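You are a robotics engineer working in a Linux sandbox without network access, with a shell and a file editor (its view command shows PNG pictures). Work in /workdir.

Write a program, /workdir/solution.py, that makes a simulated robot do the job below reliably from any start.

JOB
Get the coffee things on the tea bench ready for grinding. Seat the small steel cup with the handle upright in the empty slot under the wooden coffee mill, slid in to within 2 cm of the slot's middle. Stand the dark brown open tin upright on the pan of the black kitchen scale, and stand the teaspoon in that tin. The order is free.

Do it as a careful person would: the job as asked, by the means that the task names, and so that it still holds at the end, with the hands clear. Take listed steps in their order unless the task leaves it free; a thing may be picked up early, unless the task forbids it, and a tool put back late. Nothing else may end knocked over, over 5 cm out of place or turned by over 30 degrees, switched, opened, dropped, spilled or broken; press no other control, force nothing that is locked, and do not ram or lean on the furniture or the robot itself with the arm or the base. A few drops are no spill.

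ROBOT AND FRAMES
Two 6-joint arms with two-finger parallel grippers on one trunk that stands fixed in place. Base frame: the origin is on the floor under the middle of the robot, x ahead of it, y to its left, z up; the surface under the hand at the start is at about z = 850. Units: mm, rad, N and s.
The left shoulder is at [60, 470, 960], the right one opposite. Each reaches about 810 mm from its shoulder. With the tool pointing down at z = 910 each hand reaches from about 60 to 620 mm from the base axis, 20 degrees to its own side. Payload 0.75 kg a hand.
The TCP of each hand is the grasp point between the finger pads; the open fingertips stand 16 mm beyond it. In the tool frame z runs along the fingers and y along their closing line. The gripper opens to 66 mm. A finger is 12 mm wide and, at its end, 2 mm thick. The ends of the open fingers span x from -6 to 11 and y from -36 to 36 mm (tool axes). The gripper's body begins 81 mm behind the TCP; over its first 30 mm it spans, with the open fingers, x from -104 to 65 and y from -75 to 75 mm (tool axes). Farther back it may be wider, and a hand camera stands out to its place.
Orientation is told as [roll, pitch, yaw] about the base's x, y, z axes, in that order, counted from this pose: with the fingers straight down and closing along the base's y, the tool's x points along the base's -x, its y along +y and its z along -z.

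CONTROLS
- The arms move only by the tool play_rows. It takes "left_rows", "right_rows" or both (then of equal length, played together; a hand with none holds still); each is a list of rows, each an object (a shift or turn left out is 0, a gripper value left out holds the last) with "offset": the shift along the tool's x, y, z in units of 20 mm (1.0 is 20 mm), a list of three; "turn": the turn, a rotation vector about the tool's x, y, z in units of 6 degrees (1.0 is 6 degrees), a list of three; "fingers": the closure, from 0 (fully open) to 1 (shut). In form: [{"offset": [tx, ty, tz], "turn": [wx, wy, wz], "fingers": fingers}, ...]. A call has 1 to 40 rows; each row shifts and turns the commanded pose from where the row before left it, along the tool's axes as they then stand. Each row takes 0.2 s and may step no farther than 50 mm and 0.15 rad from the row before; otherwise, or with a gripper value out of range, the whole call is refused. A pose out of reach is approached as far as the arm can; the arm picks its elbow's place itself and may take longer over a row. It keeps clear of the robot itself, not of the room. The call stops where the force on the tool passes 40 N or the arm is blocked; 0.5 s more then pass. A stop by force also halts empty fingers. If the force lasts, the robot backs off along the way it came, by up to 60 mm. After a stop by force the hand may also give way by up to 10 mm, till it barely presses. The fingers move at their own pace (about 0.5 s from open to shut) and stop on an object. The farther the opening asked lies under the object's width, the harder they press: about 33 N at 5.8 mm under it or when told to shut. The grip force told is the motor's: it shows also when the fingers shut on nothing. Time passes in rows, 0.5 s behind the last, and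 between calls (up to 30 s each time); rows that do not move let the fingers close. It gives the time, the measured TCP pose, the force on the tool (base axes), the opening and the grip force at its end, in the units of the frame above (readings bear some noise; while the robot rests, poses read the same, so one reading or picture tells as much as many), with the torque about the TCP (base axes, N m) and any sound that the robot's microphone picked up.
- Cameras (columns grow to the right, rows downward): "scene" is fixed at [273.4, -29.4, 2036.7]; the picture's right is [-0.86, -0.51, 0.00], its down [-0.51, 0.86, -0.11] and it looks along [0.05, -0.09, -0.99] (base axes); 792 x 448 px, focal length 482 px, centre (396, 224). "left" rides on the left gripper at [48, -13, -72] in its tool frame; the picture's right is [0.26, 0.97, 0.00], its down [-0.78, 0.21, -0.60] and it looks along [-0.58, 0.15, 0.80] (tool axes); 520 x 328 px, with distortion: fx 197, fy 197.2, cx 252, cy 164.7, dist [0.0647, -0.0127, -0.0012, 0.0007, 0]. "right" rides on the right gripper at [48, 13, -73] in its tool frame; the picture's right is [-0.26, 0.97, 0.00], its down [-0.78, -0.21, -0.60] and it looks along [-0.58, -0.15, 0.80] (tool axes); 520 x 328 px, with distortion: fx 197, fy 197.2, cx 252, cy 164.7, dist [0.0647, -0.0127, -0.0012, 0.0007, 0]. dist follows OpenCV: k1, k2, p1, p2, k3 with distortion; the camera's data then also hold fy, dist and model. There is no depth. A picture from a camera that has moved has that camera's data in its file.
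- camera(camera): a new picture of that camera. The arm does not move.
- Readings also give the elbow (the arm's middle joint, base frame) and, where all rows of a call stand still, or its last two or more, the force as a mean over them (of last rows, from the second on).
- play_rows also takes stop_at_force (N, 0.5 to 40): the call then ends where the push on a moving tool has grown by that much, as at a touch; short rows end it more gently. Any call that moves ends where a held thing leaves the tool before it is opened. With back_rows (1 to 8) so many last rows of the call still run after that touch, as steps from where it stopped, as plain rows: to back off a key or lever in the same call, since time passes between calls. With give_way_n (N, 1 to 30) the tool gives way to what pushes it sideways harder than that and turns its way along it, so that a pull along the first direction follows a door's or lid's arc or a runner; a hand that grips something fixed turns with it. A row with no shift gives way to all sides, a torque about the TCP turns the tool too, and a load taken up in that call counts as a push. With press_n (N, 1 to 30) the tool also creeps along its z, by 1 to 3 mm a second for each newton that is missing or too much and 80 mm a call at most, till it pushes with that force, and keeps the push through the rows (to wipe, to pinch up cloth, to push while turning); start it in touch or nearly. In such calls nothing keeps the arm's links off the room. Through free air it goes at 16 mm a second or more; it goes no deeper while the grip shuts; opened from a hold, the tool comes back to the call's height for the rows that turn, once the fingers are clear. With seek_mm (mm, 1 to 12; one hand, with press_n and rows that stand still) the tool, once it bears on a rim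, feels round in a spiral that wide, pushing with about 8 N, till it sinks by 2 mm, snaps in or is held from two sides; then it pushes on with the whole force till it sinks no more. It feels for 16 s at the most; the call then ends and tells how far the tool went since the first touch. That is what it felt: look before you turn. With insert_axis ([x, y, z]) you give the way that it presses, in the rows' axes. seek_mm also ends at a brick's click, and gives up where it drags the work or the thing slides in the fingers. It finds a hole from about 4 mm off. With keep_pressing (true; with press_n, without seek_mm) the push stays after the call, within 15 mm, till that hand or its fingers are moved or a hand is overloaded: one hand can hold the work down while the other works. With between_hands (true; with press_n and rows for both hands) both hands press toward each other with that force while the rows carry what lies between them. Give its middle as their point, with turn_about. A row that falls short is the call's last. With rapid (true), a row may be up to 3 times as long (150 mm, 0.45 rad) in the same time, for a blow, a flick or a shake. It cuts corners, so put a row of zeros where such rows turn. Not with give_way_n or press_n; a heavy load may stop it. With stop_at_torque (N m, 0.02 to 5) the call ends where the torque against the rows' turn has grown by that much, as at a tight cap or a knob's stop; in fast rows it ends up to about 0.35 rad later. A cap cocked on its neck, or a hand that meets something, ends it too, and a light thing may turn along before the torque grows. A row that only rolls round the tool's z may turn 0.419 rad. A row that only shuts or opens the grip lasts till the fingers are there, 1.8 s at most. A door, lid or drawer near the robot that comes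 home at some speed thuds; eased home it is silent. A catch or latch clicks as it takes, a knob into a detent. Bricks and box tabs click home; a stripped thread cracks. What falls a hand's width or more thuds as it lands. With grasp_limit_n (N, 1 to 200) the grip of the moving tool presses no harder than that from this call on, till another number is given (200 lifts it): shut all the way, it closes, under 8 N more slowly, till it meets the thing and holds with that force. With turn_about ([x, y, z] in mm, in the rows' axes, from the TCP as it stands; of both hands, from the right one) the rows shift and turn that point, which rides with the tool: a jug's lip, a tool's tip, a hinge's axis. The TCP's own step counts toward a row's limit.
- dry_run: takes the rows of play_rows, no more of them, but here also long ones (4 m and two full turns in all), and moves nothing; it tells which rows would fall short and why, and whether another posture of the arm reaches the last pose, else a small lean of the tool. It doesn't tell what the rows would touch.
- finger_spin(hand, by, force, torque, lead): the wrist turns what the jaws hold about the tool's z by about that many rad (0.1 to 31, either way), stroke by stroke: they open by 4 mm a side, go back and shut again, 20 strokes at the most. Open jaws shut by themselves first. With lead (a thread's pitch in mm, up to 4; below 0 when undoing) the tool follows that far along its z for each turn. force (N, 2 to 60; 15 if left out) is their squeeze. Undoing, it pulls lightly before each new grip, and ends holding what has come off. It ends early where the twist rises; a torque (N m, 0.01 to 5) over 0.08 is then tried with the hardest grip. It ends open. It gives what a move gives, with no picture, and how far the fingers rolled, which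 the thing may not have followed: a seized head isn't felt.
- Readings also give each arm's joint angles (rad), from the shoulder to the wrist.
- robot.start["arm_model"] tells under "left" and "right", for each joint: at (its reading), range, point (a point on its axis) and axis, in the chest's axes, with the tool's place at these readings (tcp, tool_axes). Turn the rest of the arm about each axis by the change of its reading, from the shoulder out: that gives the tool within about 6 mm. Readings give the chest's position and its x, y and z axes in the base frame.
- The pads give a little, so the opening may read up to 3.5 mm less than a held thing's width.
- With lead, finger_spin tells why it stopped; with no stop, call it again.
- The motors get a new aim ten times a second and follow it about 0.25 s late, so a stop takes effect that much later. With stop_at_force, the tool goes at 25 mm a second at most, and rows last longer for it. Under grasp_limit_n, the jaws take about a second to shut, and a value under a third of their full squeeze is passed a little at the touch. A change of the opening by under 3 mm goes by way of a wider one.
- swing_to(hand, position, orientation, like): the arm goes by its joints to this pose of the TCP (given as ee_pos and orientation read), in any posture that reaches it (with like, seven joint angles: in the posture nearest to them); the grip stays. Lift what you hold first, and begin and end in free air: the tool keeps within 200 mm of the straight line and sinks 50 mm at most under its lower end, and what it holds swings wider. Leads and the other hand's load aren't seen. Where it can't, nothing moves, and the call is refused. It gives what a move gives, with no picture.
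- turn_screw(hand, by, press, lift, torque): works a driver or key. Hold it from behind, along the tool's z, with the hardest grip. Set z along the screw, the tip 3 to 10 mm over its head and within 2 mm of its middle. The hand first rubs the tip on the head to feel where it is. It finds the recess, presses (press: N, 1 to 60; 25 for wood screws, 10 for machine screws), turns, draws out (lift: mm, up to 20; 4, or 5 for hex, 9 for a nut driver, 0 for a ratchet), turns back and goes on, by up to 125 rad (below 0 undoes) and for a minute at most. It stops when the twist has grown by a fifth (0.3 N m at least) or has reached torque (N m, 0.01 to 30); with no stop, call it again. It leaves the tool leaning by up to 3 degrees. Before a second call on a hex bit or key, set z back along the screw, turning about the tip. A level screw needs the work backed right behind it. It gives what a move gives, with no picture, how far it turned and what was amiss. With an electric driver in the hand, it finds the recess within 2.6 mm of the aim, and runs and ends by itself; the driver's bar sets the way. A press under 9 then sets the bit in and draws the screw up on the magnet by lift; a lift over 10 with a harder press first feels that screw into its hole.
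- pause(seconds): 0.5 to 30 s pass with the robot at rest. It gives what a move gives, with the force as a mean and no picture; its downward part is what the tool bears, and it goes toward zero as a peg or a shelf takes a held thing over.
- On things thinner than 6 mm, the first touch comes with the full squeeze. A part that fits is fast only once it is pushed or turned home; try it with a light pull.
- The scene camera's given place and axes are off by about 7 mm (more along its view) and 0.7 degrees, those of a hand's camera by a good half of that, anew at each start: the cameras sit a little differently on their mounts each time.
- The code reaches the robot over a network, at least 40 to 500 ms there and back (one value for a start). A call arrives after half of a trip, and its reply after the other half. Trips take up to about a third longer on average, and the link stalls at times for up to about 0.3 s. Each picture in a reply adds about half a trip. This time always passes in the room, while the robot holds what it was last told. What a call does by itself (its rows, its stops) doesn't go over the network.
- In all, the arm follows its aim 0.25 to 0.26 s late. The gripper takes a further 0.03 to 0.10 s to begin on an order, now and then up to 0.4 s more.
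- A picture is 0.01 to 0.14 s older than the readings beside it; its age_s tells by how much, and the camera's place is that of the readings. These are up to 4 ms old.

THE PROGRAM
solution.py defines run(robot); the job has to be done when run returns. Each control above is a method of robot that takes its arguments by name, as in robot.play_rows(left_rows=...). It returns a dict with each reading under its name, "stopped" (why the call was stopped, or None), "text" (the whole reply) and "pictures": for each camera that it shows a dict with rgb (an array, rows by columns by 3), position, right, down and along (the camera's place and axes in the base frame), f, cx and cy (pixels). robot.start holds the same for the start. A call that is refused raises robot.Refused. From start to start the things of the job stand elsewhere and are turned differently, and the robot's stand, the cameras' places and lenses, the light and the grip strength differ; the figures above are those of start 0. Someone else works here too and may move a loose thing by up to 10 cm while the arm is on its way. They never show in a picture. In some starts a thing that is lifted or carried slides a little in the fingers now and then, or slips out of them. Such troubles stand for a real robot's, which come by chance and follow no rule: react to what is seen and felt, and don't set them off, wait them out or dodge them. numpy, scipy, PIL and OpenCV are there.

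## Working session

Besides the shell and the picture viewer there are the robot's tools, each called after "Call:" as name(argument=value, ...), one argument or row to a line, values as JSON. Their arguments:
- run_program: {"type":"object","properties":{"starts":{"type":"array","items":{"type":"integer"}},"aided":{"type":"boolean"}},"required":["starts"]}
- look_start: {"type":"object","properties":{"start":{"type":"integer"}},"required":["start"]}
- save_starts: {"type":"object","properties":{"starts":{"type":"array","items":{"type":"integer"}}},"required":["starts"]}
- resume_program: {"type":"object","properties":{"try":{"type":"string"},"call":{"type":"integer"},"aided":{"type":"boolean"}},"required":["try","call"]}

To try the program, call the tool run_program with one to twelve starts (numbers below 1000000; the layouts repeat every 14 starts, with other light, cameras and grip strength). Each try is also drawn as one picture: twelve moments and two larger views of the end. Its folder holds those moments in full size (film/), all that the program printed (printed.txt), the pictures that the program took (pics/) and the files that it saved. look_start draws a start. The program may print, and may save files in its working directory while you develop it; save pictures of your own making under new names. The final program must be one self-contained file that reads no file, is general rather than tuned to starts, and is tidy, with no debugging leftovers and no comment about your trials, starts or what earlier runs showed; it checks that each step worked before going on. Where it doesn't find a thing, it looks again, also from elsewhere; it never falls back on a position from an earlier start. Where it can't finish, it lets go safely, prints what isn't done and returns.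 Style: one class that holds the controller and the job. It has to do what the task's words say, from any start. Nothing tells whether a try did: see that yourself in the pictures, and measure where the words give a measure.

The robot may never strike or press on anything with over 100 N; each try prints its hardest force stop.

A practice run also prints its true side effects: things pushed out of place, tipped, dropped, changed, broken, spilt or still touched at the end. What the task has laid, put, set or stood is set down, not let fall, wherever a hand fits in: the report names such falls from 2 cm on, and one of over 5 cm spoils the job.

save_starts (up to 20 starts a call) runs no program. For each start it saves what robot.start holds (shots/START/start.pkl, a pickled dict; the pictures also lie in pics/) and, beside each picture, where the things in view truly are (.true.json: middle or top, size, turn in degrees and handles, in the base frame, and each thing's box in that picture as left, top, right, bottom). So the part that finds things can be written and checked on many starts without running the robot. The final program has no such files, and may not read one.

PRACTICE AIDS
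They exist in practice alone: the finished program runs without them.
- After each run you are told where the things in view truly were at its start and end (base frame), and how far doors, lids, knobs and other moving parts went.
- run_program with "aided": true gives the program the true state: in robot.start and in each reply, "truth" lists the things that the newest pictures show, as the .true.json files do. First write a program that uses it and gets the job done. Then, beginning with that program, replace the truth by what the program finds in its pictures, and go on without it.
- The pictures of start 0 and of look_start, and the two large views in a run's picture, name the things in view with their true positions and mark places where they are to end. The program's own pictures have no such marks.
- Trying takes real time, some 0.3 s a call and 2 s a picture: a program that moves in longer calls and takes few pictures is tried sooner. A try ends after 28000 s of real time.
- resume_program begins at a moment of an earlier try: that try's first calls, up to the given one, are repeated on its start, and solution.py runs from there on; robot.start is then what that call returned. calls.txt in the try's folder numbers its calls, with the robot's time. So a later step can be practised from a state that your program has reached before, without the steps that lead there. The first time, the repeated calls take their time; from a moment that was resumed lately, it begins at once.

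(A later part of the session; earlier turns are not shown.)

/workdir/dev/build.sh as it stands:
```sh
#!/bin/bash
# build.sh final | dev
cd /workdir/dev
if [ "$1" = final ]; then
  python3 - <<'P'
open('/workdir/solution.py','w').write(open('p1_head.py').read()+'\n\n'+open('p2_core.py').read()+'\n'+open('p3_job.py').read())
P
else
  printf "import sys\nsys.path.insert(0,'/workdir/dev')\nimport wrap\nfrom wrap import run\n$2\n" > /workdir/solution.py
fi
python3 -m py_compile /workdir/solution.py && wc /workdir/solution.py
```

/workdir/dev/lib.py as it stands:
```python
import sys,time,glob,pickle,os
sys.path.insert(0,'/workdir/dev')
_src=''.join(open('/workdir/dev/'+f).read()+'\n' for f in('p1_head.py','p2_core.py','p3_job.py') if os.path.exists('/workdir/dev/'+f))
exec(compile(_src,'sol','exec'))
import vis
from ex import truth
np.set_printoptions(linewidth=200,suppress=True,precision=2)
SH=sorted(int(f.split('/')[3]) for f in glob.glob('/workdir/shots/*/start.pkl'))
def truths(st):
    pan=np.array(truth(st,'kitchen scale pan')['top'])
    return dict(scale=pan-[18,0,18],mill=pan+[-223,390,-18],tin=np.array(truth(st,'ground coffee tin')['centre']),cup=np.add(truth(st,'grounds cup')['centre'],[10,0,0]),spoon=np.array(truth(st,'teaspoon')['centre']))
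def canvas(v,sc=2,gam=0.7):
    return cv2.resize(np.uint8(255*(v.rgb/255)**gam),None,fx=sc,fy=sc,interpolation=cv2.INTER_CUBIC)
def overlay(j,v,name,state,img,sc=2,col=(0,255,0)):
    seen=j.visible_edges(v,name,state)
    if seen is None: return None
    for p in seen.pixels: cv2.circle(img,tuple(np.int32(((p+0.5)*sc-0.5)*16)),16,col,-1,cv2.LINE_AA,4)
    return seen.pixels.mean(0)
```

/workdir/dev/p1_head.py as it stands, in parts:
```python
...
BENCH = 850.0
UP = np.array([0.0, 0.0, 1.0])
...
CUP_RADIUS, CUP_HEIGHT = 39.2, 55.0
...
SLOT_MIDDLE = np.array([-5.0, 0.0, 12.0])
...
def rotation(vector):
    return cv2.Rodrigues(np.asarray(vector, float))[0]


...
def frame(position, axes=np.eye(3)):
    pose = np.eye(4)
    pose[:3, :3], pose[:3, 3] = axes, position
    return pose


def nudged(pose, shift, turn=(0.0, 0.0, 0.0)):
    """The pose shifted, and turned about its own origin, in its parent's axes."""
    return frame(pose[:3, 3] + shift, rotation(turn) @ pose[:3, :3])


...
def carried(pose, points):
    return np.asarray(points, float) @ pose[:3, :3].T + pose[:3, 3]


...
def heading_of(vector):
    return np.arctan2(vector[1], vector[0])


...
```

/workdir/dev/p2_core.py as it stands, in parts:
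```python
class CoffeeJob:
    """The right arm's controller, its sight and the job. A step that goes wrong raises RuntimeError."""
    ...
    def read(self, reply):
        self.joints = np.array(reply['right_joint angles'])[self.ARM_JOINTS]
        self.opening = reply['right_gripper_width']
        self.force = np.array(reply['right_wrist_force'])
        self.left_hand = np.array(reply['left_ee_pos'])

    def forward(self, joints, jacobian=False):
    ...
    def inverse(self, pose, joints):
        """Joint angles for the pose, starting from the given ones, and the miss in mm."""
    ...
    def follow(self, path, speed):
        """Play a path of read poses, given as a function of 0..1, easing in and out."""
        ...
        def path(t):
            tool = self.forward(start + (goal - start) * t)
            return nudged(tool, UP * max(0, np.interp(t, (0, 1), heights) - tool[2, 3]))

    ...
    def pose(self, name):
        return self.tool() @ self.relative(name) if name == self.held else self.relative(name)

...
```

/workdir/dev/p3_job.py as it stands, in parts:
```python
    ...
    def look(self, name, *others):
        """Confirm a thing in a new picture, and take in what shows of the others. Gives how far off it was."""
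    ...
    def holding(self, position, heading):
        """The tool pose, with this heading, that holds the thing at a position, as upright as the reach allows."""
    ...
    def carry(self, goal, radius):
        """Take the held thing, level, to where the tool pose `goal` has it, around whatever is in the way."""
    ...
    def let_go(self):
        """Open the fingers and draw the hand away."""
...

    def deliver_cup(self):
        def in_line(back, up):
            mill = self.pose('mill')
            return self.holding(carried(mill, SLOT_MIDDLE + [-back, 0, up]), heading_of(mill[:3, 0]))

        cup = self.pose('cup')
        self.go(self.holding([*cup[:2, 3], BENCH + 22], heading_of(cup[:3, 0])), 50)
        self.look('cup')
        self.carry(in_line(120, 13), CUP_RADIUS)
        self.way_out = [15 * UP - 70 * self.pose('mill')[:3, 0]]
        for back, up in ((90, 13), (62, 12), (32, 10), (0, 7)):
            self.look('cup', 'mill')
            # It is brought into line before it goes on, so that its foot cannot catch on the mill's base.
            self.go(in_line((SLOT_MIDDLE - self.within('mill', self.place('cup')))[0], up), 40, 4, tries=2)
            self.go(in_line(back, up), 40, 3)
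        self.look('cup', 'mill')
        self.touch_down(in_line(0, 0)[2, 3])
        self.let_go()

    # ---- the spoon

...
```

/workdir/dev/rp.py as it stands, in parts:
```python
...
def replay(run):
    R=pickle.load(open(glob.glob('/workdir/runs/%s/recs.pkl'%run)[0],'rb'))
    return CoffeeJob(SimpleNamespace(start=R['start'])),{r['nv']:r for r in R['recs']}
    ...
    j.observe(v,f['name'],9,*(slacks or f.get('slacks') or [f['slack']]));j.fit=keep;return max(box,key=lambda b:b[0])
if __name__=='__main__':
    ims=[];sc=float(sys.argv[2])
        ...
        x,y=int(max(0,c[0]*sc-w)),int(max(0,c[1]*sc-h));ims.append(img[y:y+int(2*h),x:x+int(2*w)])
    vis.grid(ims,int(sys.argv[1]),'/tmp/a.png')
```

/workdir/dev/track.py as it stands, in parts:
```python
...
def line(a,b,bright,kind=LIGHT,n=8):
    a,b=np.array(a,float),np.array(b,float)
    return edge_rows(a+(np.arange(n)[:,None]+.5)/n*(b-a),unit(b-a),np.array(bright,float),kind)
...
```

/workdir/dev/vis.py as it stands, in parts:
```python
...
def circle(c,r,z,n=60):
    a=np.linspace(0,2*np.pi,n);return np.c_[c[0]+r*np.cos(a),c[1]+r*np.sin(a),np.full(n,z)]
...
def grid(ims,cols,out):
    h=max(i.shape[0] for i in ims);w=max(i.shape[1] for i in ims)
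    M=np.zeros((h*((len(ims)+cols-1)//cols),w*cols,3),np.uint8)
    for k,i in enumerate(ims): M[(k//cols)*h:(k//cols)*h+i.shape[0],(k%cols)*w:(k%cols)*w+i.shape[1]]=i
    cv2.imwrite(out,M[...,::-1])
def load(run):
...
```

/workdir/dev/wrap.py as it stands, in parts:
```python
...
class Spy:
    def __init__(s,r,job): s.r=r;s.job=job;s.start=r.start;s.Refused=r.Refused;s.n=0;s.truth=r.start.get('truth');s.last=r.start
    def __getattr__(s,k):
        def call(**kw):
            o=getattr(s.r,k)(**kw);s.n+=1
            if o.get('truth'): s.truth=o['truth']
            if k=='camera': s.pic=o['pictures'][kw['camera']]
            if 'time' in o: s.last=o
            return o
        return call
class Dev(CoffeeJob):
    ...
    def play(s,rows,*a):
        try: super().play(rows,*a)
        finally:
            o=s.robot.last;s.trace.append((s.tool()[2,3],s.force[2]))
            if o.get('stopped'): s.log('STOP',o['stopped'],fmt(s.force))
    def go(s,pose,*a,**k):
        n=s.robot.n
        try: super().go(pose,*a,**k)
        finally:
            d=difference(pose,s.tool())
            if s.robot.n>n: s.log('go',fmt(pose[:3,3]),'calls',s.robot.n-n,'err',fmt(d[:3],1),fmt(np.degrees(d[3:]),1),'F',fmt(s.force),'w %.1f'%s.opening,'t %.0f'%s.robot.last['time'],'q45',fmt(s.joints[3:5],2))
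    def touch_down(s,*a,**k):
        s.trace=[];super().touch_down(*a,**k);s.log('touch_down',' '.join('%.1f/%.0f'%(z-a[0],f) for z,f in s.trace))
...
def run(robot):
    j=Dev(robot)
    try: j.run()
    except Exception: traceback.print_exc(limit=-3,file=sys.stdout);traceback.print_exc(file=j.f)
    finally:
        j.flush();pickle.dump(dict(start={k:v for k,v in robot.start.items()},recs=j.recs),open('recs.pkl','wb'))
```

```bash
cd /workdir/runs; grep -E 'fingers 0|cup held|STOP|== (recover|carry|deliver_cup)|touch_down|go .* w 1[89]\.|go .* w 20\.' 030_start223/dev.txt | cut -c1-118 | sed -e 's/ dq .*//' | head -75; python3 - <<'P'
import pickle,numpy as np
d=pickle.load(open('/workdir/runs/030_start223/recs.pkl','rb'));last=None
for r in d['recs'][15:64]:
    T={t['name']:t for t in r['truth'] or []}
    c=T.get('grounds cup');x=c and (c['centre'],c['tilt'],c['foot_top_z'])
    if x!=last: print(r['nv'],r['n'],x)
    last=x
P
```

```text
18 fingers 0 -> 5.1 grip 23.8
22 == carry
38 touch_down 8.6/6 6.4/6 4.3/6 2.8/6 2.2/6 -0.9/13 -0.4/14 1.1/11 1.1/0
70 fingers 0 -> 19.1 grip 24.1
71 == deliver_cup
73 go [330 -83 919] calls 2 err [0.6 -1.1 1.4] [-0.1 0.0 -0.2] F [0 3 -8] w 19.1 t 118 q45 [-1.25 1.06]
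74   see cup held q 0.89 OK slack 2.5 moved 1.0 at [384 -85 874] hd -1 tilt 1.6
74 == carry
76 go [277 -45 921] calls 2 err [0.8 0.0 1.0] [0.1 0.0 -0.3] F [-0 -16 1] w 19.1 t 122 q45 [-1.14 1.18]
77 go [277 75 922] calls 1 err [-1.3 -0.2 -2.7] [-0.2 0.0 0.4] F [-0 -24 -1] w 19.1 t 125 q45 [-1.03 1.33]
78   see cup held q 0.82 OK slack 2.5 moved 0.5 at [329 75 873] hd 1 tilt 0.3
80 go [274 72 922] calls 2 err [-0.7 -1.2 -12.9] [-1.5 0.1 0.1] F [2 24 -4] w 19.1 t 127 q45 [-1.03 1.32]
84 go [308 73 922] calls 4 err [0.5 2.6 11.9] [1.6 -0.5 0.1] F [-8 2 9] w 19.1 t 133 q45 [-1.05 1.27]
85   see cup held q 0.83 OK slack 10 moved 22.9 at [343 75 873] hd 1 tilt 21.5
85 == recover cup
90 go [274 72 922] calls 4 err [-1.9 -0.7 -7.1] [-0.8 0.1 0.3] F [-1 12 -2] w 19.1 t 139 q45 [-1.04 1.31]
91 go [277 75 922] calls 1 err [0.9 -1.4 -0.1] [0.4 0.7 0.1] F [-1 -14 -4] w 19.1 t 140 q45 [-1.03 1.32]
92 go [277 -45 921] calls 1 err [-0.0 2.0 -2.1] [-0.1 -0.1 -0.3] F [1 18 -5] w 19.1 t 142 q45 [-1.15 1.18]
93 go [330 -83 919] calls 1 err [0.5 0.8 1.3] [-0.1 0.3 -0.1] F [3 16 -6] w 19.1 t 144 q45 [-1.25 1.05]
96 go [330 -84 909] calls 3 err [0.9 -1.0 1.3] [-0.1 -0.4 -0.0] F [-3 -13 5] w 19.1 t 147 q45 [-1.28 1.05]
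108 touch_down 10.8/7 6.6/7 3.8/6 3.2/6 2.1/6 0.5/7 -1.1/8 -2.5/9 -2.2/9 -2.0/9 -2.2/11 -2.0/7
141 fingers 0 -> 19.1 grip 23.9
142 == deliver_cup
144 go [333 -85 918] calls 2 err [0.3 -2.2 -0.8] [-0.4 0.0 -0.4] F [1 -2 -10] w 19.1 t 225 q45 [-1.25 1.04]
145   see cup held q 0.87 OK slack 2.5 moved 3.4 at [387 -89 875] hd -1 tilt 2.4
145 == carry
147 go [278 -48 918] calls 2 err [0.6 0.2 1.9] [0.2 -0.2 -0.2] F [-2 -12 2] w 19.1 t 228 q45 [-1.14 1.16]
148 go [278 72 919] calls 1 err [-0.9 0.0 -3.9] [-0.1 0.1 0.0] F [-0 -24 -0] w 19.1 t 231 q45 [-1.02 1.31]
149   see cup held q 0.83 OK slack 2.5 moved 0.8 at [329 73 872] hd 0 tilt 0.4
151 go [276 70 919] calls 2 err [-1.8 -1.4 -13.2] [-1.7 0.3 0.1] F [2 26 -6] w 19.1 t 234 q45 [-1.01 1.31]
155 go [309 71 919] calls 4 err [2.9 1.2 10.0] [1.2 -0.3 -0.0] F [-8 -18 5] w 19.1 t 239 q45 [-1.03 1.26]
156   see cup held q 0.74 OK slack 10 moved 26.4 at [342 69 870] hd -4 tilt 26.5
156 == recover cup
159 go [276 70 919] calls 2 err [-0.4 -0.6 -2.6] [-0.5 0.1 -0.2] F [2 -3 3] w 19.1 t 243 q45 [-1.02 1.31]
161 go [278 72 919] calls 2 err [-2.8 0.2 -0.7] [-0.1 0.3 0.2] F [-3 -23 1] w 19.1 t 245 q45 [-1.02 1.31]
163 go [278 -48 918] calls 2 err [0.4 -1.5 0.2] [0.2 -0.4 -0.2] F [1 18 -6] w 19.1 t 249 q45 [-1.15 1.16]
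164 go [333 -85 918] calls 1 err [-0.7 1.0 0.3] [0.2 0.5 0.1] F [2 16 -6] w 19.1 t 251 q45 [-1.25 1.03]
166 go [333 -84 908] calls 2 err [0.5 -0.3 1.9] [0.1 -0.2 0.0] F [0 -5 3] w 19.1 t 253 q45 [-1.28 1.03]
180 touch_down 10.4/4 6.1/4 5.0/4 3.8/5 3.2/5 3.3/6 1.3/7 0.4/7 -0.9/6 -2.9/7 -3.2/8 -3.2/10 -3.3/11 -3.3/7
210 fingers 0 -> 19.1 grip 23.8
211 == deliver_cup
213 == recover cup
253 fingers 0 -> 19.1 grip 23.7
254 == deliver_cup
256 go [336 -78 919] calls 2 err [-0.1 -0.1 -0.1] [0.1 0.1 -0.1] F [1 1 -8] w 19.1 t 392 q45 [-1.21 1.09]
257   see cup held q 0.86 OK slack 2.5 moved 0.8 at [390 -82 873] hd -4 tilt 1.3
257 == carry
259 go [278 -42 921] calls 2 err [-0.9 0.5 -0.2] [-0.1 -0.2 -0.2] F [-1 -16 1] w 19.1 t 395 q45 [-1.13 1.19]
260 go [278 72 923] calls 1 err [0.4 1.3 -1.8] [-0.3 0.3 0.0] F [-1 -25 0] w 19.1 t 398 q45 [-1.03 1.32]
261   see cup held q 0.83 OK slack 2.5 moved 0.2 at [331 73 873] hd -0 tilt 0.2
264 go [308 71 923] calls 3 err [1.1 1.0 -2.0] [-0.5 -0.2 0.3] F [0 9 -0] w 19.1 t 402 q45 [-1.05 1.26]
265   see cup held q 0.87 OK slack 2.5 moved 0.5 at [362 71 874] hd 0 tilt 0.6
267 go [337 72 922] calls 2 err [-0.5 0.1 0.8] [0.4 0.2 -0.0] F [-5 -25 0] w 19.1 t 405 q45 [-1.03 1.24]
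268   see cup held q 0.86 OK slack 2.5 moved 0.1 at [389 72 874] hd -0 tilt 0.5
269 go [367 72 920] calls 1 err [-1.9 -0.2 -0.2] [-0.1 0.3 -0.4] F [-8 -25 0] w 19.1 t 408 q45 [-1.03 1.22]
270   see cup held q 0.83 OK slack 2.5 moved 0.7 at [417 71 870] hd -1 tilt 0.8
271 go [397 72 917] calls 1 err [0.6 0.8 -0.2] [-0.0 0.3 0.3] F [-10 -25 0] w 19.1 t 410 q45 [-1.03 1.18]
272   see cup held q 0.83 OK slack 2.5 moved 0.5 at [451 72 868] hd -0 tilt 0.4
284 touch_down 4.3/0 4.3/3 4.1/2 2.5/2 2.7/3 1.0/4 -0.2/5 0.3/6 -0.7/6 -1.4/6 -0.6/7 -0.9/4
314 touch_down 11.2/4 8.3/6 5.9/7 4.3/8 2.6/10 2.7/12 2.5/18 2.6/12
315 fingers 0 -> 8.2 grip 23.7
337 touch_down 16.2/1 13.4/1 12.8/2 11.0/3 10.3/2 9.8/0
16 69 ([378.0, -89.0, 878.0], 0, [850.0, 905.0])
17 74 ([379.0, -88.0, 901.0], 0, [873.0, 929.0])
18 78 ([323.0, 72.0, 898.0], 2, [868.0, 927.0])
19 85 ([350.0, 73.0, 902.0], 22, [857.0, 948.0])
20 114 ([381.0, -86.0, 878.0], 0, [850.0, 905.0])
28 145 ([382.0, -89.0, 901.0], 1, [873.0, 929.0])
29 149 ([325.0, 71.0, 897.0], 2, [867.0, 926.0])
30 156 ([352.0, 70.0, 900.0], 28, [850.0, 949.0])
31 187 ([384.0, -86.0, 878.0], 0, [850.0, 905.0])
38 220 ([383.0, -84.0, 878.0], 0, [850.0, 905.0])
47 257 ([384.0, -82.0, 900.0], 0, [872.0, 927.0])
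48 261 ([326.0, 72.0, 900.0], 2, [871.0, 929.0])
49 265 ([358.0, 70.0, 901.0], 1, [872.0, 930.0])
50 268 ([385.0, 70.0, 901.0], 2, [872.0, 931.0])
51 270 ([413.0, 69.0, 898.0], 2, [868.0, 928.0])
52 272 ([447.0, 71.0, 894.0], 2, [865.0, 923.0])
53 290 ([449.0, 72.0, 890.0], 0, [862.0, 917.0])
```

```bash
cd /workdir/dev; cat > /workdir/solution.py <<'P'
import sys
sys.path.insert(0,'/workdir/dev')
from lib import *
def run(robot):
    st=dict(robot.start)
    if 'arm_model' not in st: st={**pickle.load(open('/workdir/runs/030_start223/recs.pkl','rb'))['start'],**st}
    class R:
        start=st;Refused=robot.Refused
        def play_rows(s,**k):
            o=robot.play_rows(**k);s.o=o;s.n=len(k['right_rows']);return o
    r=R();j=CoffeeJob(r)
    def show(t): print(t,'rows',getattr(r,'n',0),'pos',j.forward(j.joints)[:3,3].round(1),'q',np.degrees(j.joints).round(1),'F',j.force)
    show('start')
    for d in ([-3,-3,3],[0,0,0],[0,0,3],[0,0,-3],[0,3,0],[0,-3,0],[3,0,0],[-3,0,0],[0,0,3],[0,0,3],[0,0,-3],[0,0,-3]):
        s=j.forward(j.joints)
        if any(d): j.follow(lambda t:nudged(s,np.array(d)*t),40)
        else: j.play([{},{}])
        show(d)
P
```

```text
(no output)
```

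Call:
resume_program(
  try="030_start223",
  call=78,
  aided=true,
)

```text
start 223: the program ran to its end; ended at 136 s after 12 calls; force stops 0; side effects: grounds cup is still touched; picture: runs/031_start223/film.png
truly, at the start (base frame, mm): grounds cup middle [378.0, -89.0, 878.0], turned -90.0 degrees; ground coffee tin middle [491.0, -242.0, 892.0], turned -160.0 degrees; kitchen scale pan top [683.0, -320.0, 868.0], turned -90.0 degrees; teaspoon middle [475.0, -414.0, 852.0], turned -17.0 degrees; guest cup middle [625.0, 470.0, 882.0], turned -90.0 degrees; tea cup middle [610.0, 310.0, 889.0], turned -90.0 degrees; guest cup middle [625.0, 610.0, 882.0], turned -90.0 degrees; kitchen scale tare button middle [579.0, -375.0, 869.0], slid to -0.0 (shut 0.0, open 2.0); coffee mill crank middle [460.0, 8.0, 1036.0], turned to -0.0 degrees (shut 0.0, open 360.0); serving tray middle [685.0, 540.0, 859.0], turned -90.0 degrees; tea cup middle [710.0, 310.0, 889.0], turned -90.0 degrees; wooden saucer middle [735.0, 470.0, 863.0], turned -90.0 degrees; wooden saucer middle [735.0, 610.0, 863.0], turned -90.0 degrees; matcha bowl middle [630.0, 170.0, 885.0], turned -90.0 degrees
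truly, at the end (base frame, mm): grounds cup middle [319.0, 69.0, 894.0], turned -91.0 degrees; ground coffee tin middle [690.0, -325.0, 910.0], turned -175.0 degrees; kitchen scale pan top [683.0, -320.0, 868.0], turned -90.0 degrees; teaspoon middle [475.0, -414.0, 852.0], turned -17.0 degrees; coffee mill middle [460.0, 70.0, 927.0], turned -90.0 degrees; coffee mill crank middle [460.0, 8.0, 1036.0], turned to -0.0 degrees (shut 0.0, open 360.0); guest cup middle [625.0, 470.0, 882.0], turned -90.0 degrees; bamboo whisk middle [610.0, 55.0, 903.0], turned -90.0 degrees; tea chest top drawer middle [520.0, -20.0, 694.0], slid to 0.0 (shut 0.0, open 416.0); tea cup middle [610.0, 310.0, 889.0], turned -90.0 degrees; guest cup middle [625.0, 610.0, 882.0], turned -90.0 degrees; matcha bowl middle [630.0, 170.0, 885.0], turned -90.0 degrees; serving tray middle [685.0, 540.0, 859.0], turned -90.0 degrees; table cloth middle [645.0, -103.0, 851.0], its own corners [[561.0, -19.0, 851.0], [565.0, -184.0, 852.0], [721.0, -185.0, 851.0], [717.0, -19.0, 853.0]], 100% lying open; tea cup middle [710.0, 310.0, 889.0], turned -90.0 degrees; wooden saucer middle [735.0, 470.0, 863.0], turned -90.0 degrees
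truly, parts that move: kitchen scale tare button slides from 0 (shut) to 2 (open) mm: -0 at the start, -0 to -0 on the way, -0 at the end; coffee mill crank turns from 0 (shut) to 360 (open) degrees: -0 at the start, -0 to -0 on the way, -0 at the end; green tea button slides from 0 (shut) to 3 (open) mm: -0 at the start, -0 to -0 on the way, -0 at the end; kettle switch turns from 0 (shut) to 14 (open) degrees: 0 at the start, 0 to 0 on the way, 0 at the end; tea chest top drawer slides from 0 (shut) to 416 (open) mm: 0 at the start, 0 to 0 on the way, 0 at the end
start rows 0 pos [274.2  78.  919.2] q [ 85.1  47.6  59.8 -59.2  76.   99.3] F [ -0.3 -24.6  -0.4]
[-3, -3, 3] rows 1 pos [270.8  77.7 917. ] q [ 85.4  47.7  60.  -59.1  76.2  99.4] F [ 2.7 11.9 -0.2]
[0, 0, 0] rows 2 pos [270.2  77.5 916.4] q [ 85.5  47.7  60.1 -59.1  76.2  99.4] F [ 2.7 11.  -0.2]
[0, 0, 3] rows 1 pos [270.2  76.8 915.8] q [ 85.5  47.7  60.2 -59.1  76.3  99.4] F [ 1.  15.  -1.3]
[0, 0, -3] rows 1 pos [270.2  76.5 915.5] q [ 85.5  47.7  60.3 -59.1  76.3  99.5] F [ 1.9 14.7 -0.8]
[0, 3, 0] rows 1 pos [270.3  77.6 917. ] q [ 85.5  47.7  60.  -59.1  76.3  99.2] F [  0.2 -20.7  -2.2]
[0, -3, 0] rows 1 pos [270.2  76.4 915.6] q [ 85.5  47.7  60.3 -59.1  76.4  99.6] F [ 0.6 13.7  0.8]
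[3, 0, 0] rows 1 pos [270.7  76.3 915.5] q [ 85.4  47.7  60.3 -59.1  76.3  99.5] F [-0.9 -6.3  0. ]
[-3, 0, 0] rows 1 pos [270.7  76.3 915.5] q [ 85.4  47.7  60.3 -59.1  76.3  99.5] F [0.7 8.4 0.2]
[0, 0, 3] rows 1 pos [270.7  76.3 915.5] q [ 85.4  47.7  60.3 -59.1  76.3  99.4] F [ 2.5  4.7 -2.7]
[0, 0, 3] rows 1 pos [270.2  75.9 915.5] q [ 85.5  47.7  60.3 -59.   76.5  99.1] F [ 0.3 -5.2 -3.4]
[0, 0, -3] rows 1 pos [270.2  75.5 915.6] q [ 85.5  47.7  60.3 -59.   76.6  99. ] F [-1.  -1.9 -2. ]
[0, 0, -3] rows 1 pos [270.2  75.9 915.5] q [ 85.5  47.7  60.3 -59.   76.5  99.4] F [-0.8  2.5  0. ]
```

```bash
cd /workdir/dev; python3 - <<'P'
s=open('wrap.py').read()
s=s.replace("s.last=r.start\n","s.last=r.start;s.calls=[]\n")
s=s.replace("            if 'time' in o: s.last=o\n","            if 'time' in o: s.last=o\n            if k=='play_rows' and 'right_rows' in kw: s.calls.append(dict(n=s.n,rows=kw['right_rows'],q=np.array(o['right_joint angles'])[[0,1,3,4,5,6]],F=np.r_[o['right_wrist_force'],o['right_wrist_torque']],stopped=o['stopped'],held=s.job.held,t=o['time']))\n")
s=s.replace("recs=j.recs),","recs=j.recs,calls=j.robot.calls),")
open('wrap.py','w').write(s)
s=open('p3_job.py').read()
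old=s[s.index("            # It is brought into line before"):s.index("            self.go(in_line(back, up), 40, 3)")]
open('p3_job.py','w').write(s.replace(old,''))
P
./build.sh dev
```

```text
 5  9 79 /workdir/solution.py
```

Call:
run_program(
  starts=[223,220,216],
  aided=true,
)

```text
start 223: the program ran to its end; ended at 281 s after 184 calls; force stops 0; side effects: none; picture: runs/032_start223/film.png
truly, at the start (base frame, mm): grounds cup middle [378.0, -89.0, 878.0], turned -90.0 degrees; ground coffee tin middle [491.0, -242.0, 892.0], turned -160.0 degrees; kitchen scale pan top [683.0, -320.0, 868.0], turned -90.0 degrees; teaspoon middle [475.0, -414.0, 852.0], turned -17.0 degrees; guest cup middle [625.0, 470.0, 882.0], turned -90.0 degrees; tea cup middle [610.0, 310.0, 889.0], turned -90.0 degrees; guest cup middle [625.0, 610.0, 882.0], turned -90.0 degrees; kitchen scale tare button middle [579.0, -375.0, 869.0], slid to -0.0 (shut 0.0, open 2.0); coffee mill crank middle [460.0, 8.0, 1036.0], turned to -0.0 degrees (shut 0.0, open 360.0); serving tray middle [685.0, 540.0, 859.0], turned -90.0 degrees; tea cup middle [710.0, 310.0, 889.0], turned -90.0 degrees; wooden saucer middle [735.0, 470.0, 863.0], turned -90.0 degrees; wooden saucer middle [735.0, 610.0, 863.0], turned -90.0 degrees; matcha bowl middle [630.0, 170.0, 885.0], turned -90.0 degrees
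truly, at the end (base frame, mm): grounds cup middle [447.0, 73.0, 890.0], turned -90.0 degrees; coffee mill cup bay top [455.0, 70.0, 862.0], turned -90.0 degrees; ground coffee tin middle [691.0, -324.0, 910.0], turned -174.0 degrees; teaspoon middle [704.0, -321.0, 925.0], turned -167.0 degrees; coffee mill crank middle [460.0, 8.0, 1036.0], turned to -0.0 degrees (shut 0.0, open 360.0); guest cup middle [625.0, 470.0, 882.0], turned -90.0 degrees; coffee mill middle [460.0, 70.0, 927.0], turned -90.0 degrees; tea cup middle [610.0, 310.0, 889.0], turned -90.0 degrees; guest cup middle [625.0, 610.0, 882.0], turned -90.0 degrees; serving tray middle [685.0, 540.0, 859.0], turned -90.0 degrees; tea cup middle [710.0, 310.0, 889.0], turned -90.0 degrees; wooden saucer middle [735.0, 470.0, 863.0], turned -90.0 degrees; bamboo whisk middle [610.0, 55.0, 903.0], turned -90.0 degrees; wooden saucer middle [735.0, 610.0, 863.0], turned -90.0 degrees; matcha bowl middle [630.0, 170.0, 885.0], turned -90.0 degrees
truly, parts that move: kitchen scale tare button slides from 0 (shut) to 2 (open) mm: -0 at the start, -0 to -0 on the way, -0 at the end; coffee mill crank turns from 0 (shut) to 360 (open) degrees: -0 at the start, -0 to -0 on the way, -0 at the end; green tea button slides from 0 (shut) to 3 (open) mm: -0 at the start, -0 to -0 on the way, -0 at the end; kettle switch turns from 0 (shut) to 14 (open) degrees: 0 at the start, 0 to 0 on the way, 0 at the end; kettle lid turns from 0 (shut) to 82 (open) degrees: -0 at the start, -0 to -0 on the way, -0 at the end; tea chest top drawer slides from 0 (shut) to 416 (open) mm: 0 at the start, 0 to 0 on the way, 0 at the end
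The coffee things are ready.

start 220: the program ran to its end; ended at 351 s after 221 calls; force stops 0; side effects: none; picture: runs/032_start220/film.png
truly, at the start (base frame, mm): grounds cup middle [319.0, -65.0, 878.0], turned -90.0 degrees; ground coffee tin middle [431.0, -283.0, 892.0], turned 75.0 degrees; kitchen scale pan top [633.0, -320.0, 868.0], turned -90.0 degrees; teaspoon middle [397.0, -197.0, 852.0], turned -172.0 degrees; coffee mill crank middle [410.0, 8.0, 1036.0], turned to -0.0 degrees (shut 0.0, open 360.0); guest cup middle [575.0, 470.0, 882.0], turned -90.0 degrees; kitchen scale tare button middle [529.0, -375.0, 869.0], slid to -0.0 (shut 0.0, open 2.0); tea cup middle [560.0, 310.0, 889.0], turned -90.0 degrees; guest cup middle [575.0, 610.0, 882.0], turned -90.0 degrees
truly, at the end (base frame, mm): grounds cup middle [398.0, 73.0, 890.0], turned -90.0 degrees; coffee mill cup bay top [405.0, 70.0, 862.0], turned -90.0 degrees; ground coffee tin middle [635.0, -322.0, 910.0], turned 58.0 degrees; teaspoon middle [647.0, -322.0, 924.0], turned -156.0 degrees; coffee mill crank middle [410.0, 8.0, 1036.0], turned to -0.0 degrees (shut 0.0, open 360.0); coffee mill middle [410.0, 70.0, 927.0], turned -90.0 degrees; guest cup middle [575.0, 470.0, 882.0], turned -90.0 degrees; bamboo whisk middle [560.0, 55.0, 903.0], turned -90.0 degrees; tea cup middle [560.0, 310.0, 889.0], turned -90.0 degrees; guest cup middle [575.0, 610.0, 882.0], turned -90.0 degrees
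truly, parts that move: coffee mill crank turns from 0 (shut) to 360 (open) degrees: -0 at the start, -0 to -0 on the way, -0 at the end; kitchen scale tare button slides from 0 (shut) to 2 (open) mm: -0 at the start, -0 to -0 on the way, -0 at the end; green tea button slides from 0 (shut) to 3 (open) mm: -0 at the start, -0 to -0 on the way, -0 at the end; kettle switch turns from 0 (shut) to 14 (open) degrees: 0 at the start, 0 to 0 on the way, 0 at the end; kettle lid turns from 0 (shut) to 82 (open) degrees: -0 at the start, -0 to -0 on the way, -0 at the end; tea chest top drawer slides from 0 (shut) to 416 (open) mm: 0 at the start, 0 to 0 on the way, 0 at the end; tea chest second drawer slides from 0 (shut) to 416 (open) mm: 0 at the start, 0 to 0 on the way, 0 at the end
With the spoon, it slipped out of the fingers.
The coffee things are ready.

start 216: the program ran to its end; ended at 284 s after 190 calls; force stops 0; side effects: none; picture: runs/032_start216/film.png
truly, at the start (base frame, mm): grounds cup middle [496.0, -142.0, 878.0], turned -90.0 degrees; ground coffee tin middle [486.0, -281.0, 892.0], turned 126.0 degrees; kitchen scale pan top [683.0, -320.0, 868.0], turned -90.0 degrees; teaspoon middle [349.0, -298.0, 852.0], turned 132.0 degrees; guest cup middle [625.0, 470.0, 882.0], turned -90.0 degrees; tea cup middle [610.0, 310.0, 889.0], turned -90.0 degrees; guest cup middle [625.0, 610.0, 882.0], turned -90.0 degrees; kitchen scale tare button middle [579.0, -375.0, 869.0], slid to -0.0 (shut 0.0, open 2.0); coffee mill crank middle [460.0, 8.0, 1036.0], turned to -0.0 degrees (shut 0.0, open 360.0); serving tray middle [685.0, 540.0, 859.0], turned -90.0 degrees; tea cup middle [710.0, 310.0, 889.0], turned -90.0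 degrees; wooden saucer middle [735.0, 470.0, 863.0], turned -90.0 degrees; kitchen scale middle [665.0, -320.0, 859.0], turned -90.0 degrees; wooden saucer middle [735.0, 610.0, 863.0], turned -90.0 degrees; matcha bowl middle [630.0, 170.0, 885.0], turned -90.0 degrees
truly, at the end (base frame, mm): grounds cup middle [448.0, 72.0, 890.0], turned -90.0 degrees; coffee mill cup bay top [455.0, 70.0, 862.0], turned -90.0 degrees; ground coffee tin middle [675.0, -326.0, 910.0], turned 118.0 degrees; teaspoon middle [691.0, -321.0, 927.0], turned -168.0 degrees; coffee mill crank middle [460.0, 8.0, 1036.0], turned to 0.0 degrees (shut 0.0, open 360.0); guest cup middle [625.0, 470.0, 882.0], turned -90.0 degrees; coffee mill middle [460.0, 70.0, 927.0], turned -90.0 degrees; tea cup middle [610.0, 310.0, 889.0], turned -90.0 degrees; guest cup middle [625.0, 610.0, 882.0], turned -90.0 degrees; serving tray middle [685.0, 540.0, 859.0], turned -90.0 degrees; tea cup middle [710.0, 310.0, 889.0], turned -90.0 degrees; wooden saucer middle [735.0, 470.0, 863.0], turned -90.0 degrees; wooden saucer middle [735.0, 610.0, 863.0], turned -90.0 degrees; matcha bowl middle [630.0, 170.0, 885.0], turned -90.0 degrees
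truly, parts that move: kitchen scale tare button slides from 0 (shut) to 2 (open) mm: -0 at the start, -0 to -0 on the way, -0 at the end; coffee mill crank turns from 0 (shut) to 360 (open) degrees: -0 at the start, -0 to -0 on the way, 0 at the end; green tea button slides from 0 (shut) to 3 (open) mm: -0 at the start, -0 to -0 on the way, -0 at the end; kettle switch turns from 0 (shut) to 14 (open) degrees: 0 at the start, 0 to 0 on the way, 0 at the end; tea chest top drawer slides from 0 (shut) to 416 (open) mm: 0 at the start, 0 to 0 on the way, 0 at the end; kettle lid turns from 0 (shut) to 82 (open) degrees: -0 at the start, -0 to -0 on the way, -0 at the end
The coffee things are ready.
```

```bash
cd /workdir/dev; cat > t33.py <<'P'
# commanded against measured joints
from rp import *
def series(run):
    D=pickle.load(open('/workdir/runs/%s/recs.pkl'%run,'rb'));j=CoffeeJob(SimpleNamespace(start=D['start']));q=j.joints;C=j.forward(q);c=q;out=[]
    for k in D['calls']:
        for r in k['rows']:
            C=C@frame(20*np.array(r.get('offset',[0,0,0.])),rotation(6*DEG*np.array(r.get('turn',[0,0,0.]))))
        if k['stopped']: C=j.forward(k['q'])
        c2,miss=j.inverse(C,k['q']);T,J=j.forward(k['q'],True);tau=J.T@np.r_[k['F'][:3]/1000,k['F'][3:]]
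        out.append(dict(n=k['n'],q=k['q'],dq=k['q']-q,lag=c2-k['q'],dc=c2-c,tau=tau,held=k['held'],miss=miss,z=T[2,3],rows=len(k['rows'])));q=k['q'];c=c2
    return out
if __name__=='__main__':
    import matplotlib;matplotlib.use('Agg');import matplotlib.pyplot as plt
    runs=sys.argv[1:];fig,ax=plt.subplots(len(runs)*2,6,figsize=(15,3.6*len(runs)))
    for r,run in enumerate(runs):
        S=series(run);dq,lag,tau=(np.array([s[k] for s in S]) for k in('dq','lag','tau'));n=[s['n'] for s in S]
        for i in range(6):
            col=np.where(dq[:,i]>0.3*DEG,'r',np.where(dq[:,i]<-0.3*DEG,'b','0.7'))
            ax[2*r,i].scatter(n,np.degrees(lag[:,i]),c=col,s=6);ax[2*r+1,i].scatter(np.degrees(lag[:,i]),tau[:,i],c=col,s=6)
    plt.tight_layout();plt.savefig('/tmp/a.png',dpi=100)
P
OMP_NUM_THREADS=1 python3 t33.py 032_start223 032_start216 2>&1 | tail -3
```

```text
    import matplotlib;matplotlib.use('Agg');import matplotlib.pyplot as plt
    ^^^^^^^^^^^^^^^^^
ModuleNotFoundError: No module named 'matplotlib'
```

```bash
cd /workdir/dev; python3 - <<'P'
s=open('t33.py').read();s=s[:s.index("if __name__")]+'''def plot(x,y,col,t):
    im=np.full((170,250,3),255,np.uint8);lo,hi=y.min(),y.max();X=(x-x.min())/(np.ptp(x)+1e-9)*230+10;Y=160-(y-lo)/(hi-lo+1e-9)*140
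    z=int(160-(0-lo)/(hi-lo)*140);cv2.line(im,(0,z),(250,z),(200,200,200))
    for a,b,c in zip(X,Y,col): cv2.circle(im,(int(a),int(b)),2,[(150,150,150),(255,0,0),(0,0,255)][c],-1)
    cv2.putText(im,'%s y %.1f..%.1f'%(t,lo,hi),(2,12),0,0.42,(0,0,0));return im
if __name__=='__main__':
    ims=[]
    for run in sys.argv[1:]:
        S=series(run);dq,lag,tau=(np.array([s[k] for s in S]) for k in('dq','lag','tau'));n=np.array([s['n'] for s in S])
        col=np.where(dq>0.3*DEG,1,np.where(dq<-0.3*DEG,2,0))
        ims+=[plot(n,np.degrees(lag[:,i]),col[:,i],'lag%d'%i) for i in range(6)]+[plot(np.degrees(lag[:,i]),tau[:,i],col[:,i],'tau/lag') for i in range(6)]
    vis.grid(ims,6,'/tmp/a.png')
'''
open('t33.py','w').write(s)
P
OMP_NUM_THREADS=1 python3 t33.py 032_start223 032_start216 2>&1 | tail -3
```

```text
(no output)
```

View /tmp/a.png

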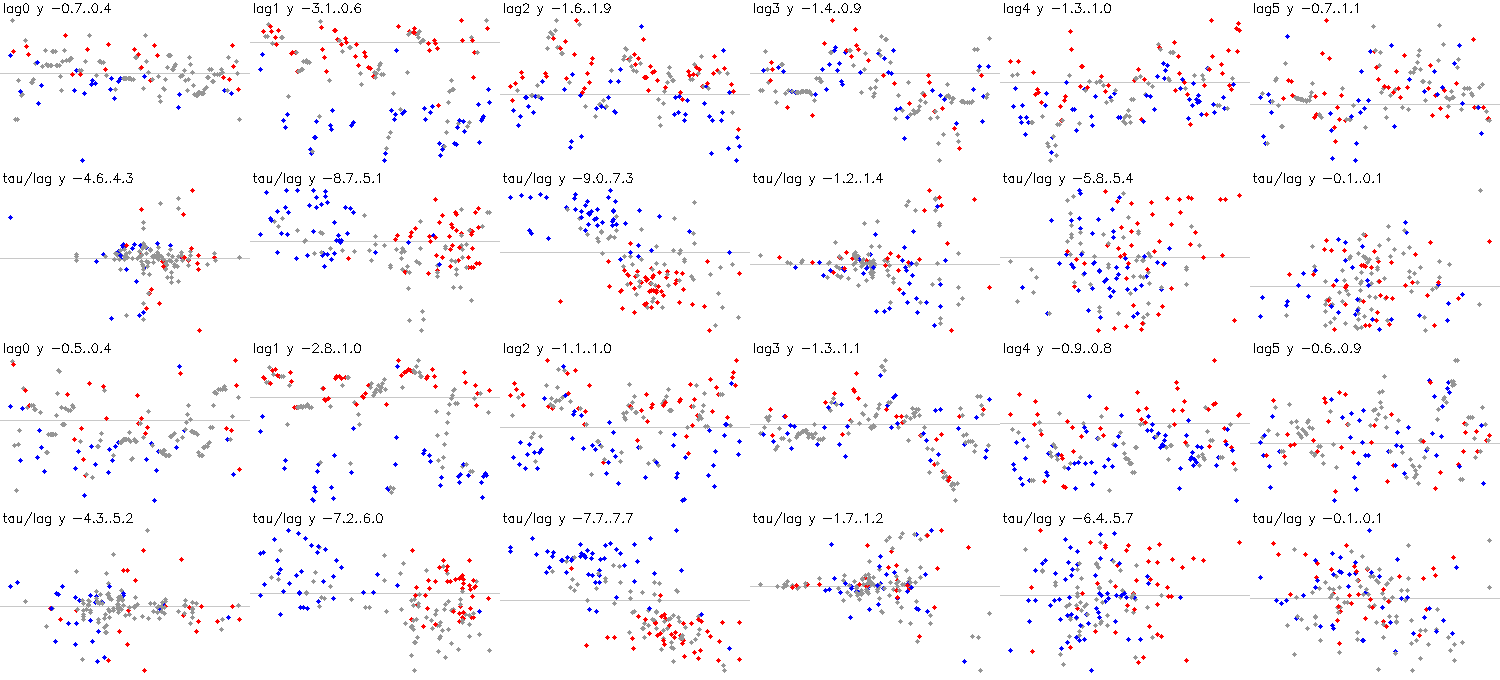

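```bash
cd /workdir/dev; python3 - <<'P'
s=open('p3_job.py').read()
a=s.index("    def deliver_cup(");b=s.index("    # ---- the spoon")
new='''    def deliver_cup(self):
        def in_line(back, up, aside=0):
            mill = self.pose('mill')
            return self.holding(carried(mill, SLOT_MIDDLE + [-back, -aside, up]), heading_of(mill[:3, 0]))

        cup = self.pose('cup')
        self.go(self.holding([*cup[:2, 3], BENCH + 22], heading_of(cup[:3, 0])), 50)
        self.look('cup')
        # From here on the arm only stretches and sinks: friction would hold back a joint that has to turn round.
        self.carry(in_line(123, 20, 9), CUP_RADIUS)
        self.way_out = [15 * UP - 70 * self.pose('mill')[:3, 0]]
        for back, up in ((117, 14), (90, 13), (62, 12), (32, 10), (0, 7)):
            self.look('cup', 'mill')
            self.go(in_line(back, up), 40, 3)
        self.look('cup', 'mill')
        self.touch_down(in_line(0, 0)[2, 3])
        self.let_go()

'''
open('p3_job.py','w').write(s[:a]+new+s[b:])
P
cat > t34.py <<'P'
# the cup's true foot and top over the slot's floor, and its sideways offset, on the way in
import sys,glob,pickle,re,numpy as np
for d in sorted(glob.glob('/workdir/runs/'+sys.argv[1])):
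    D=pickle.load(open(d+'/recs.pkl','rb'));o=[];mill=None
    for r in D['recs']:
        T={t['name']:t for t in r['truth'] or []}
        if 'coffee mill crank' in T: mill=T['coffee mill crank']['pivot']
        c=T.get('grounds cup')
        if c and mill and any(f['held']=='cup' for f in r['fits']) and abs(c['centre'][1]-mill[1])<25:
            o.append('%d:%d/%d/%+d'%(mill[0]-15-c['centre'][0],c['foot_top_z'][0]-862,941-c['foot_top_z'][1],c['centre'][1]-mill[1]))
    print(d[14:],*o,mill[:2])
P
python3 t34.py '032*'; ./build.sh dev
```

```text
032_start216 123:12/11/+5 87:11/10/+0 59:11/10/+2 29:6/14/-1 -1:5/16/+0 [460.0, 70.0]
032_start220 124:-1/8/+3 87:8/12/-1 60:10/10/-3 29:8/12/+0 -1:5/16/+1 [410.0, 70.0]
032_start223 119:5/14/+2 88:8/12/+0 59:9/12/+0 29:8/12/+0 0:5/16/+2 [460.0, 70.0]
 5  9 79 /workdir/solution.py
```

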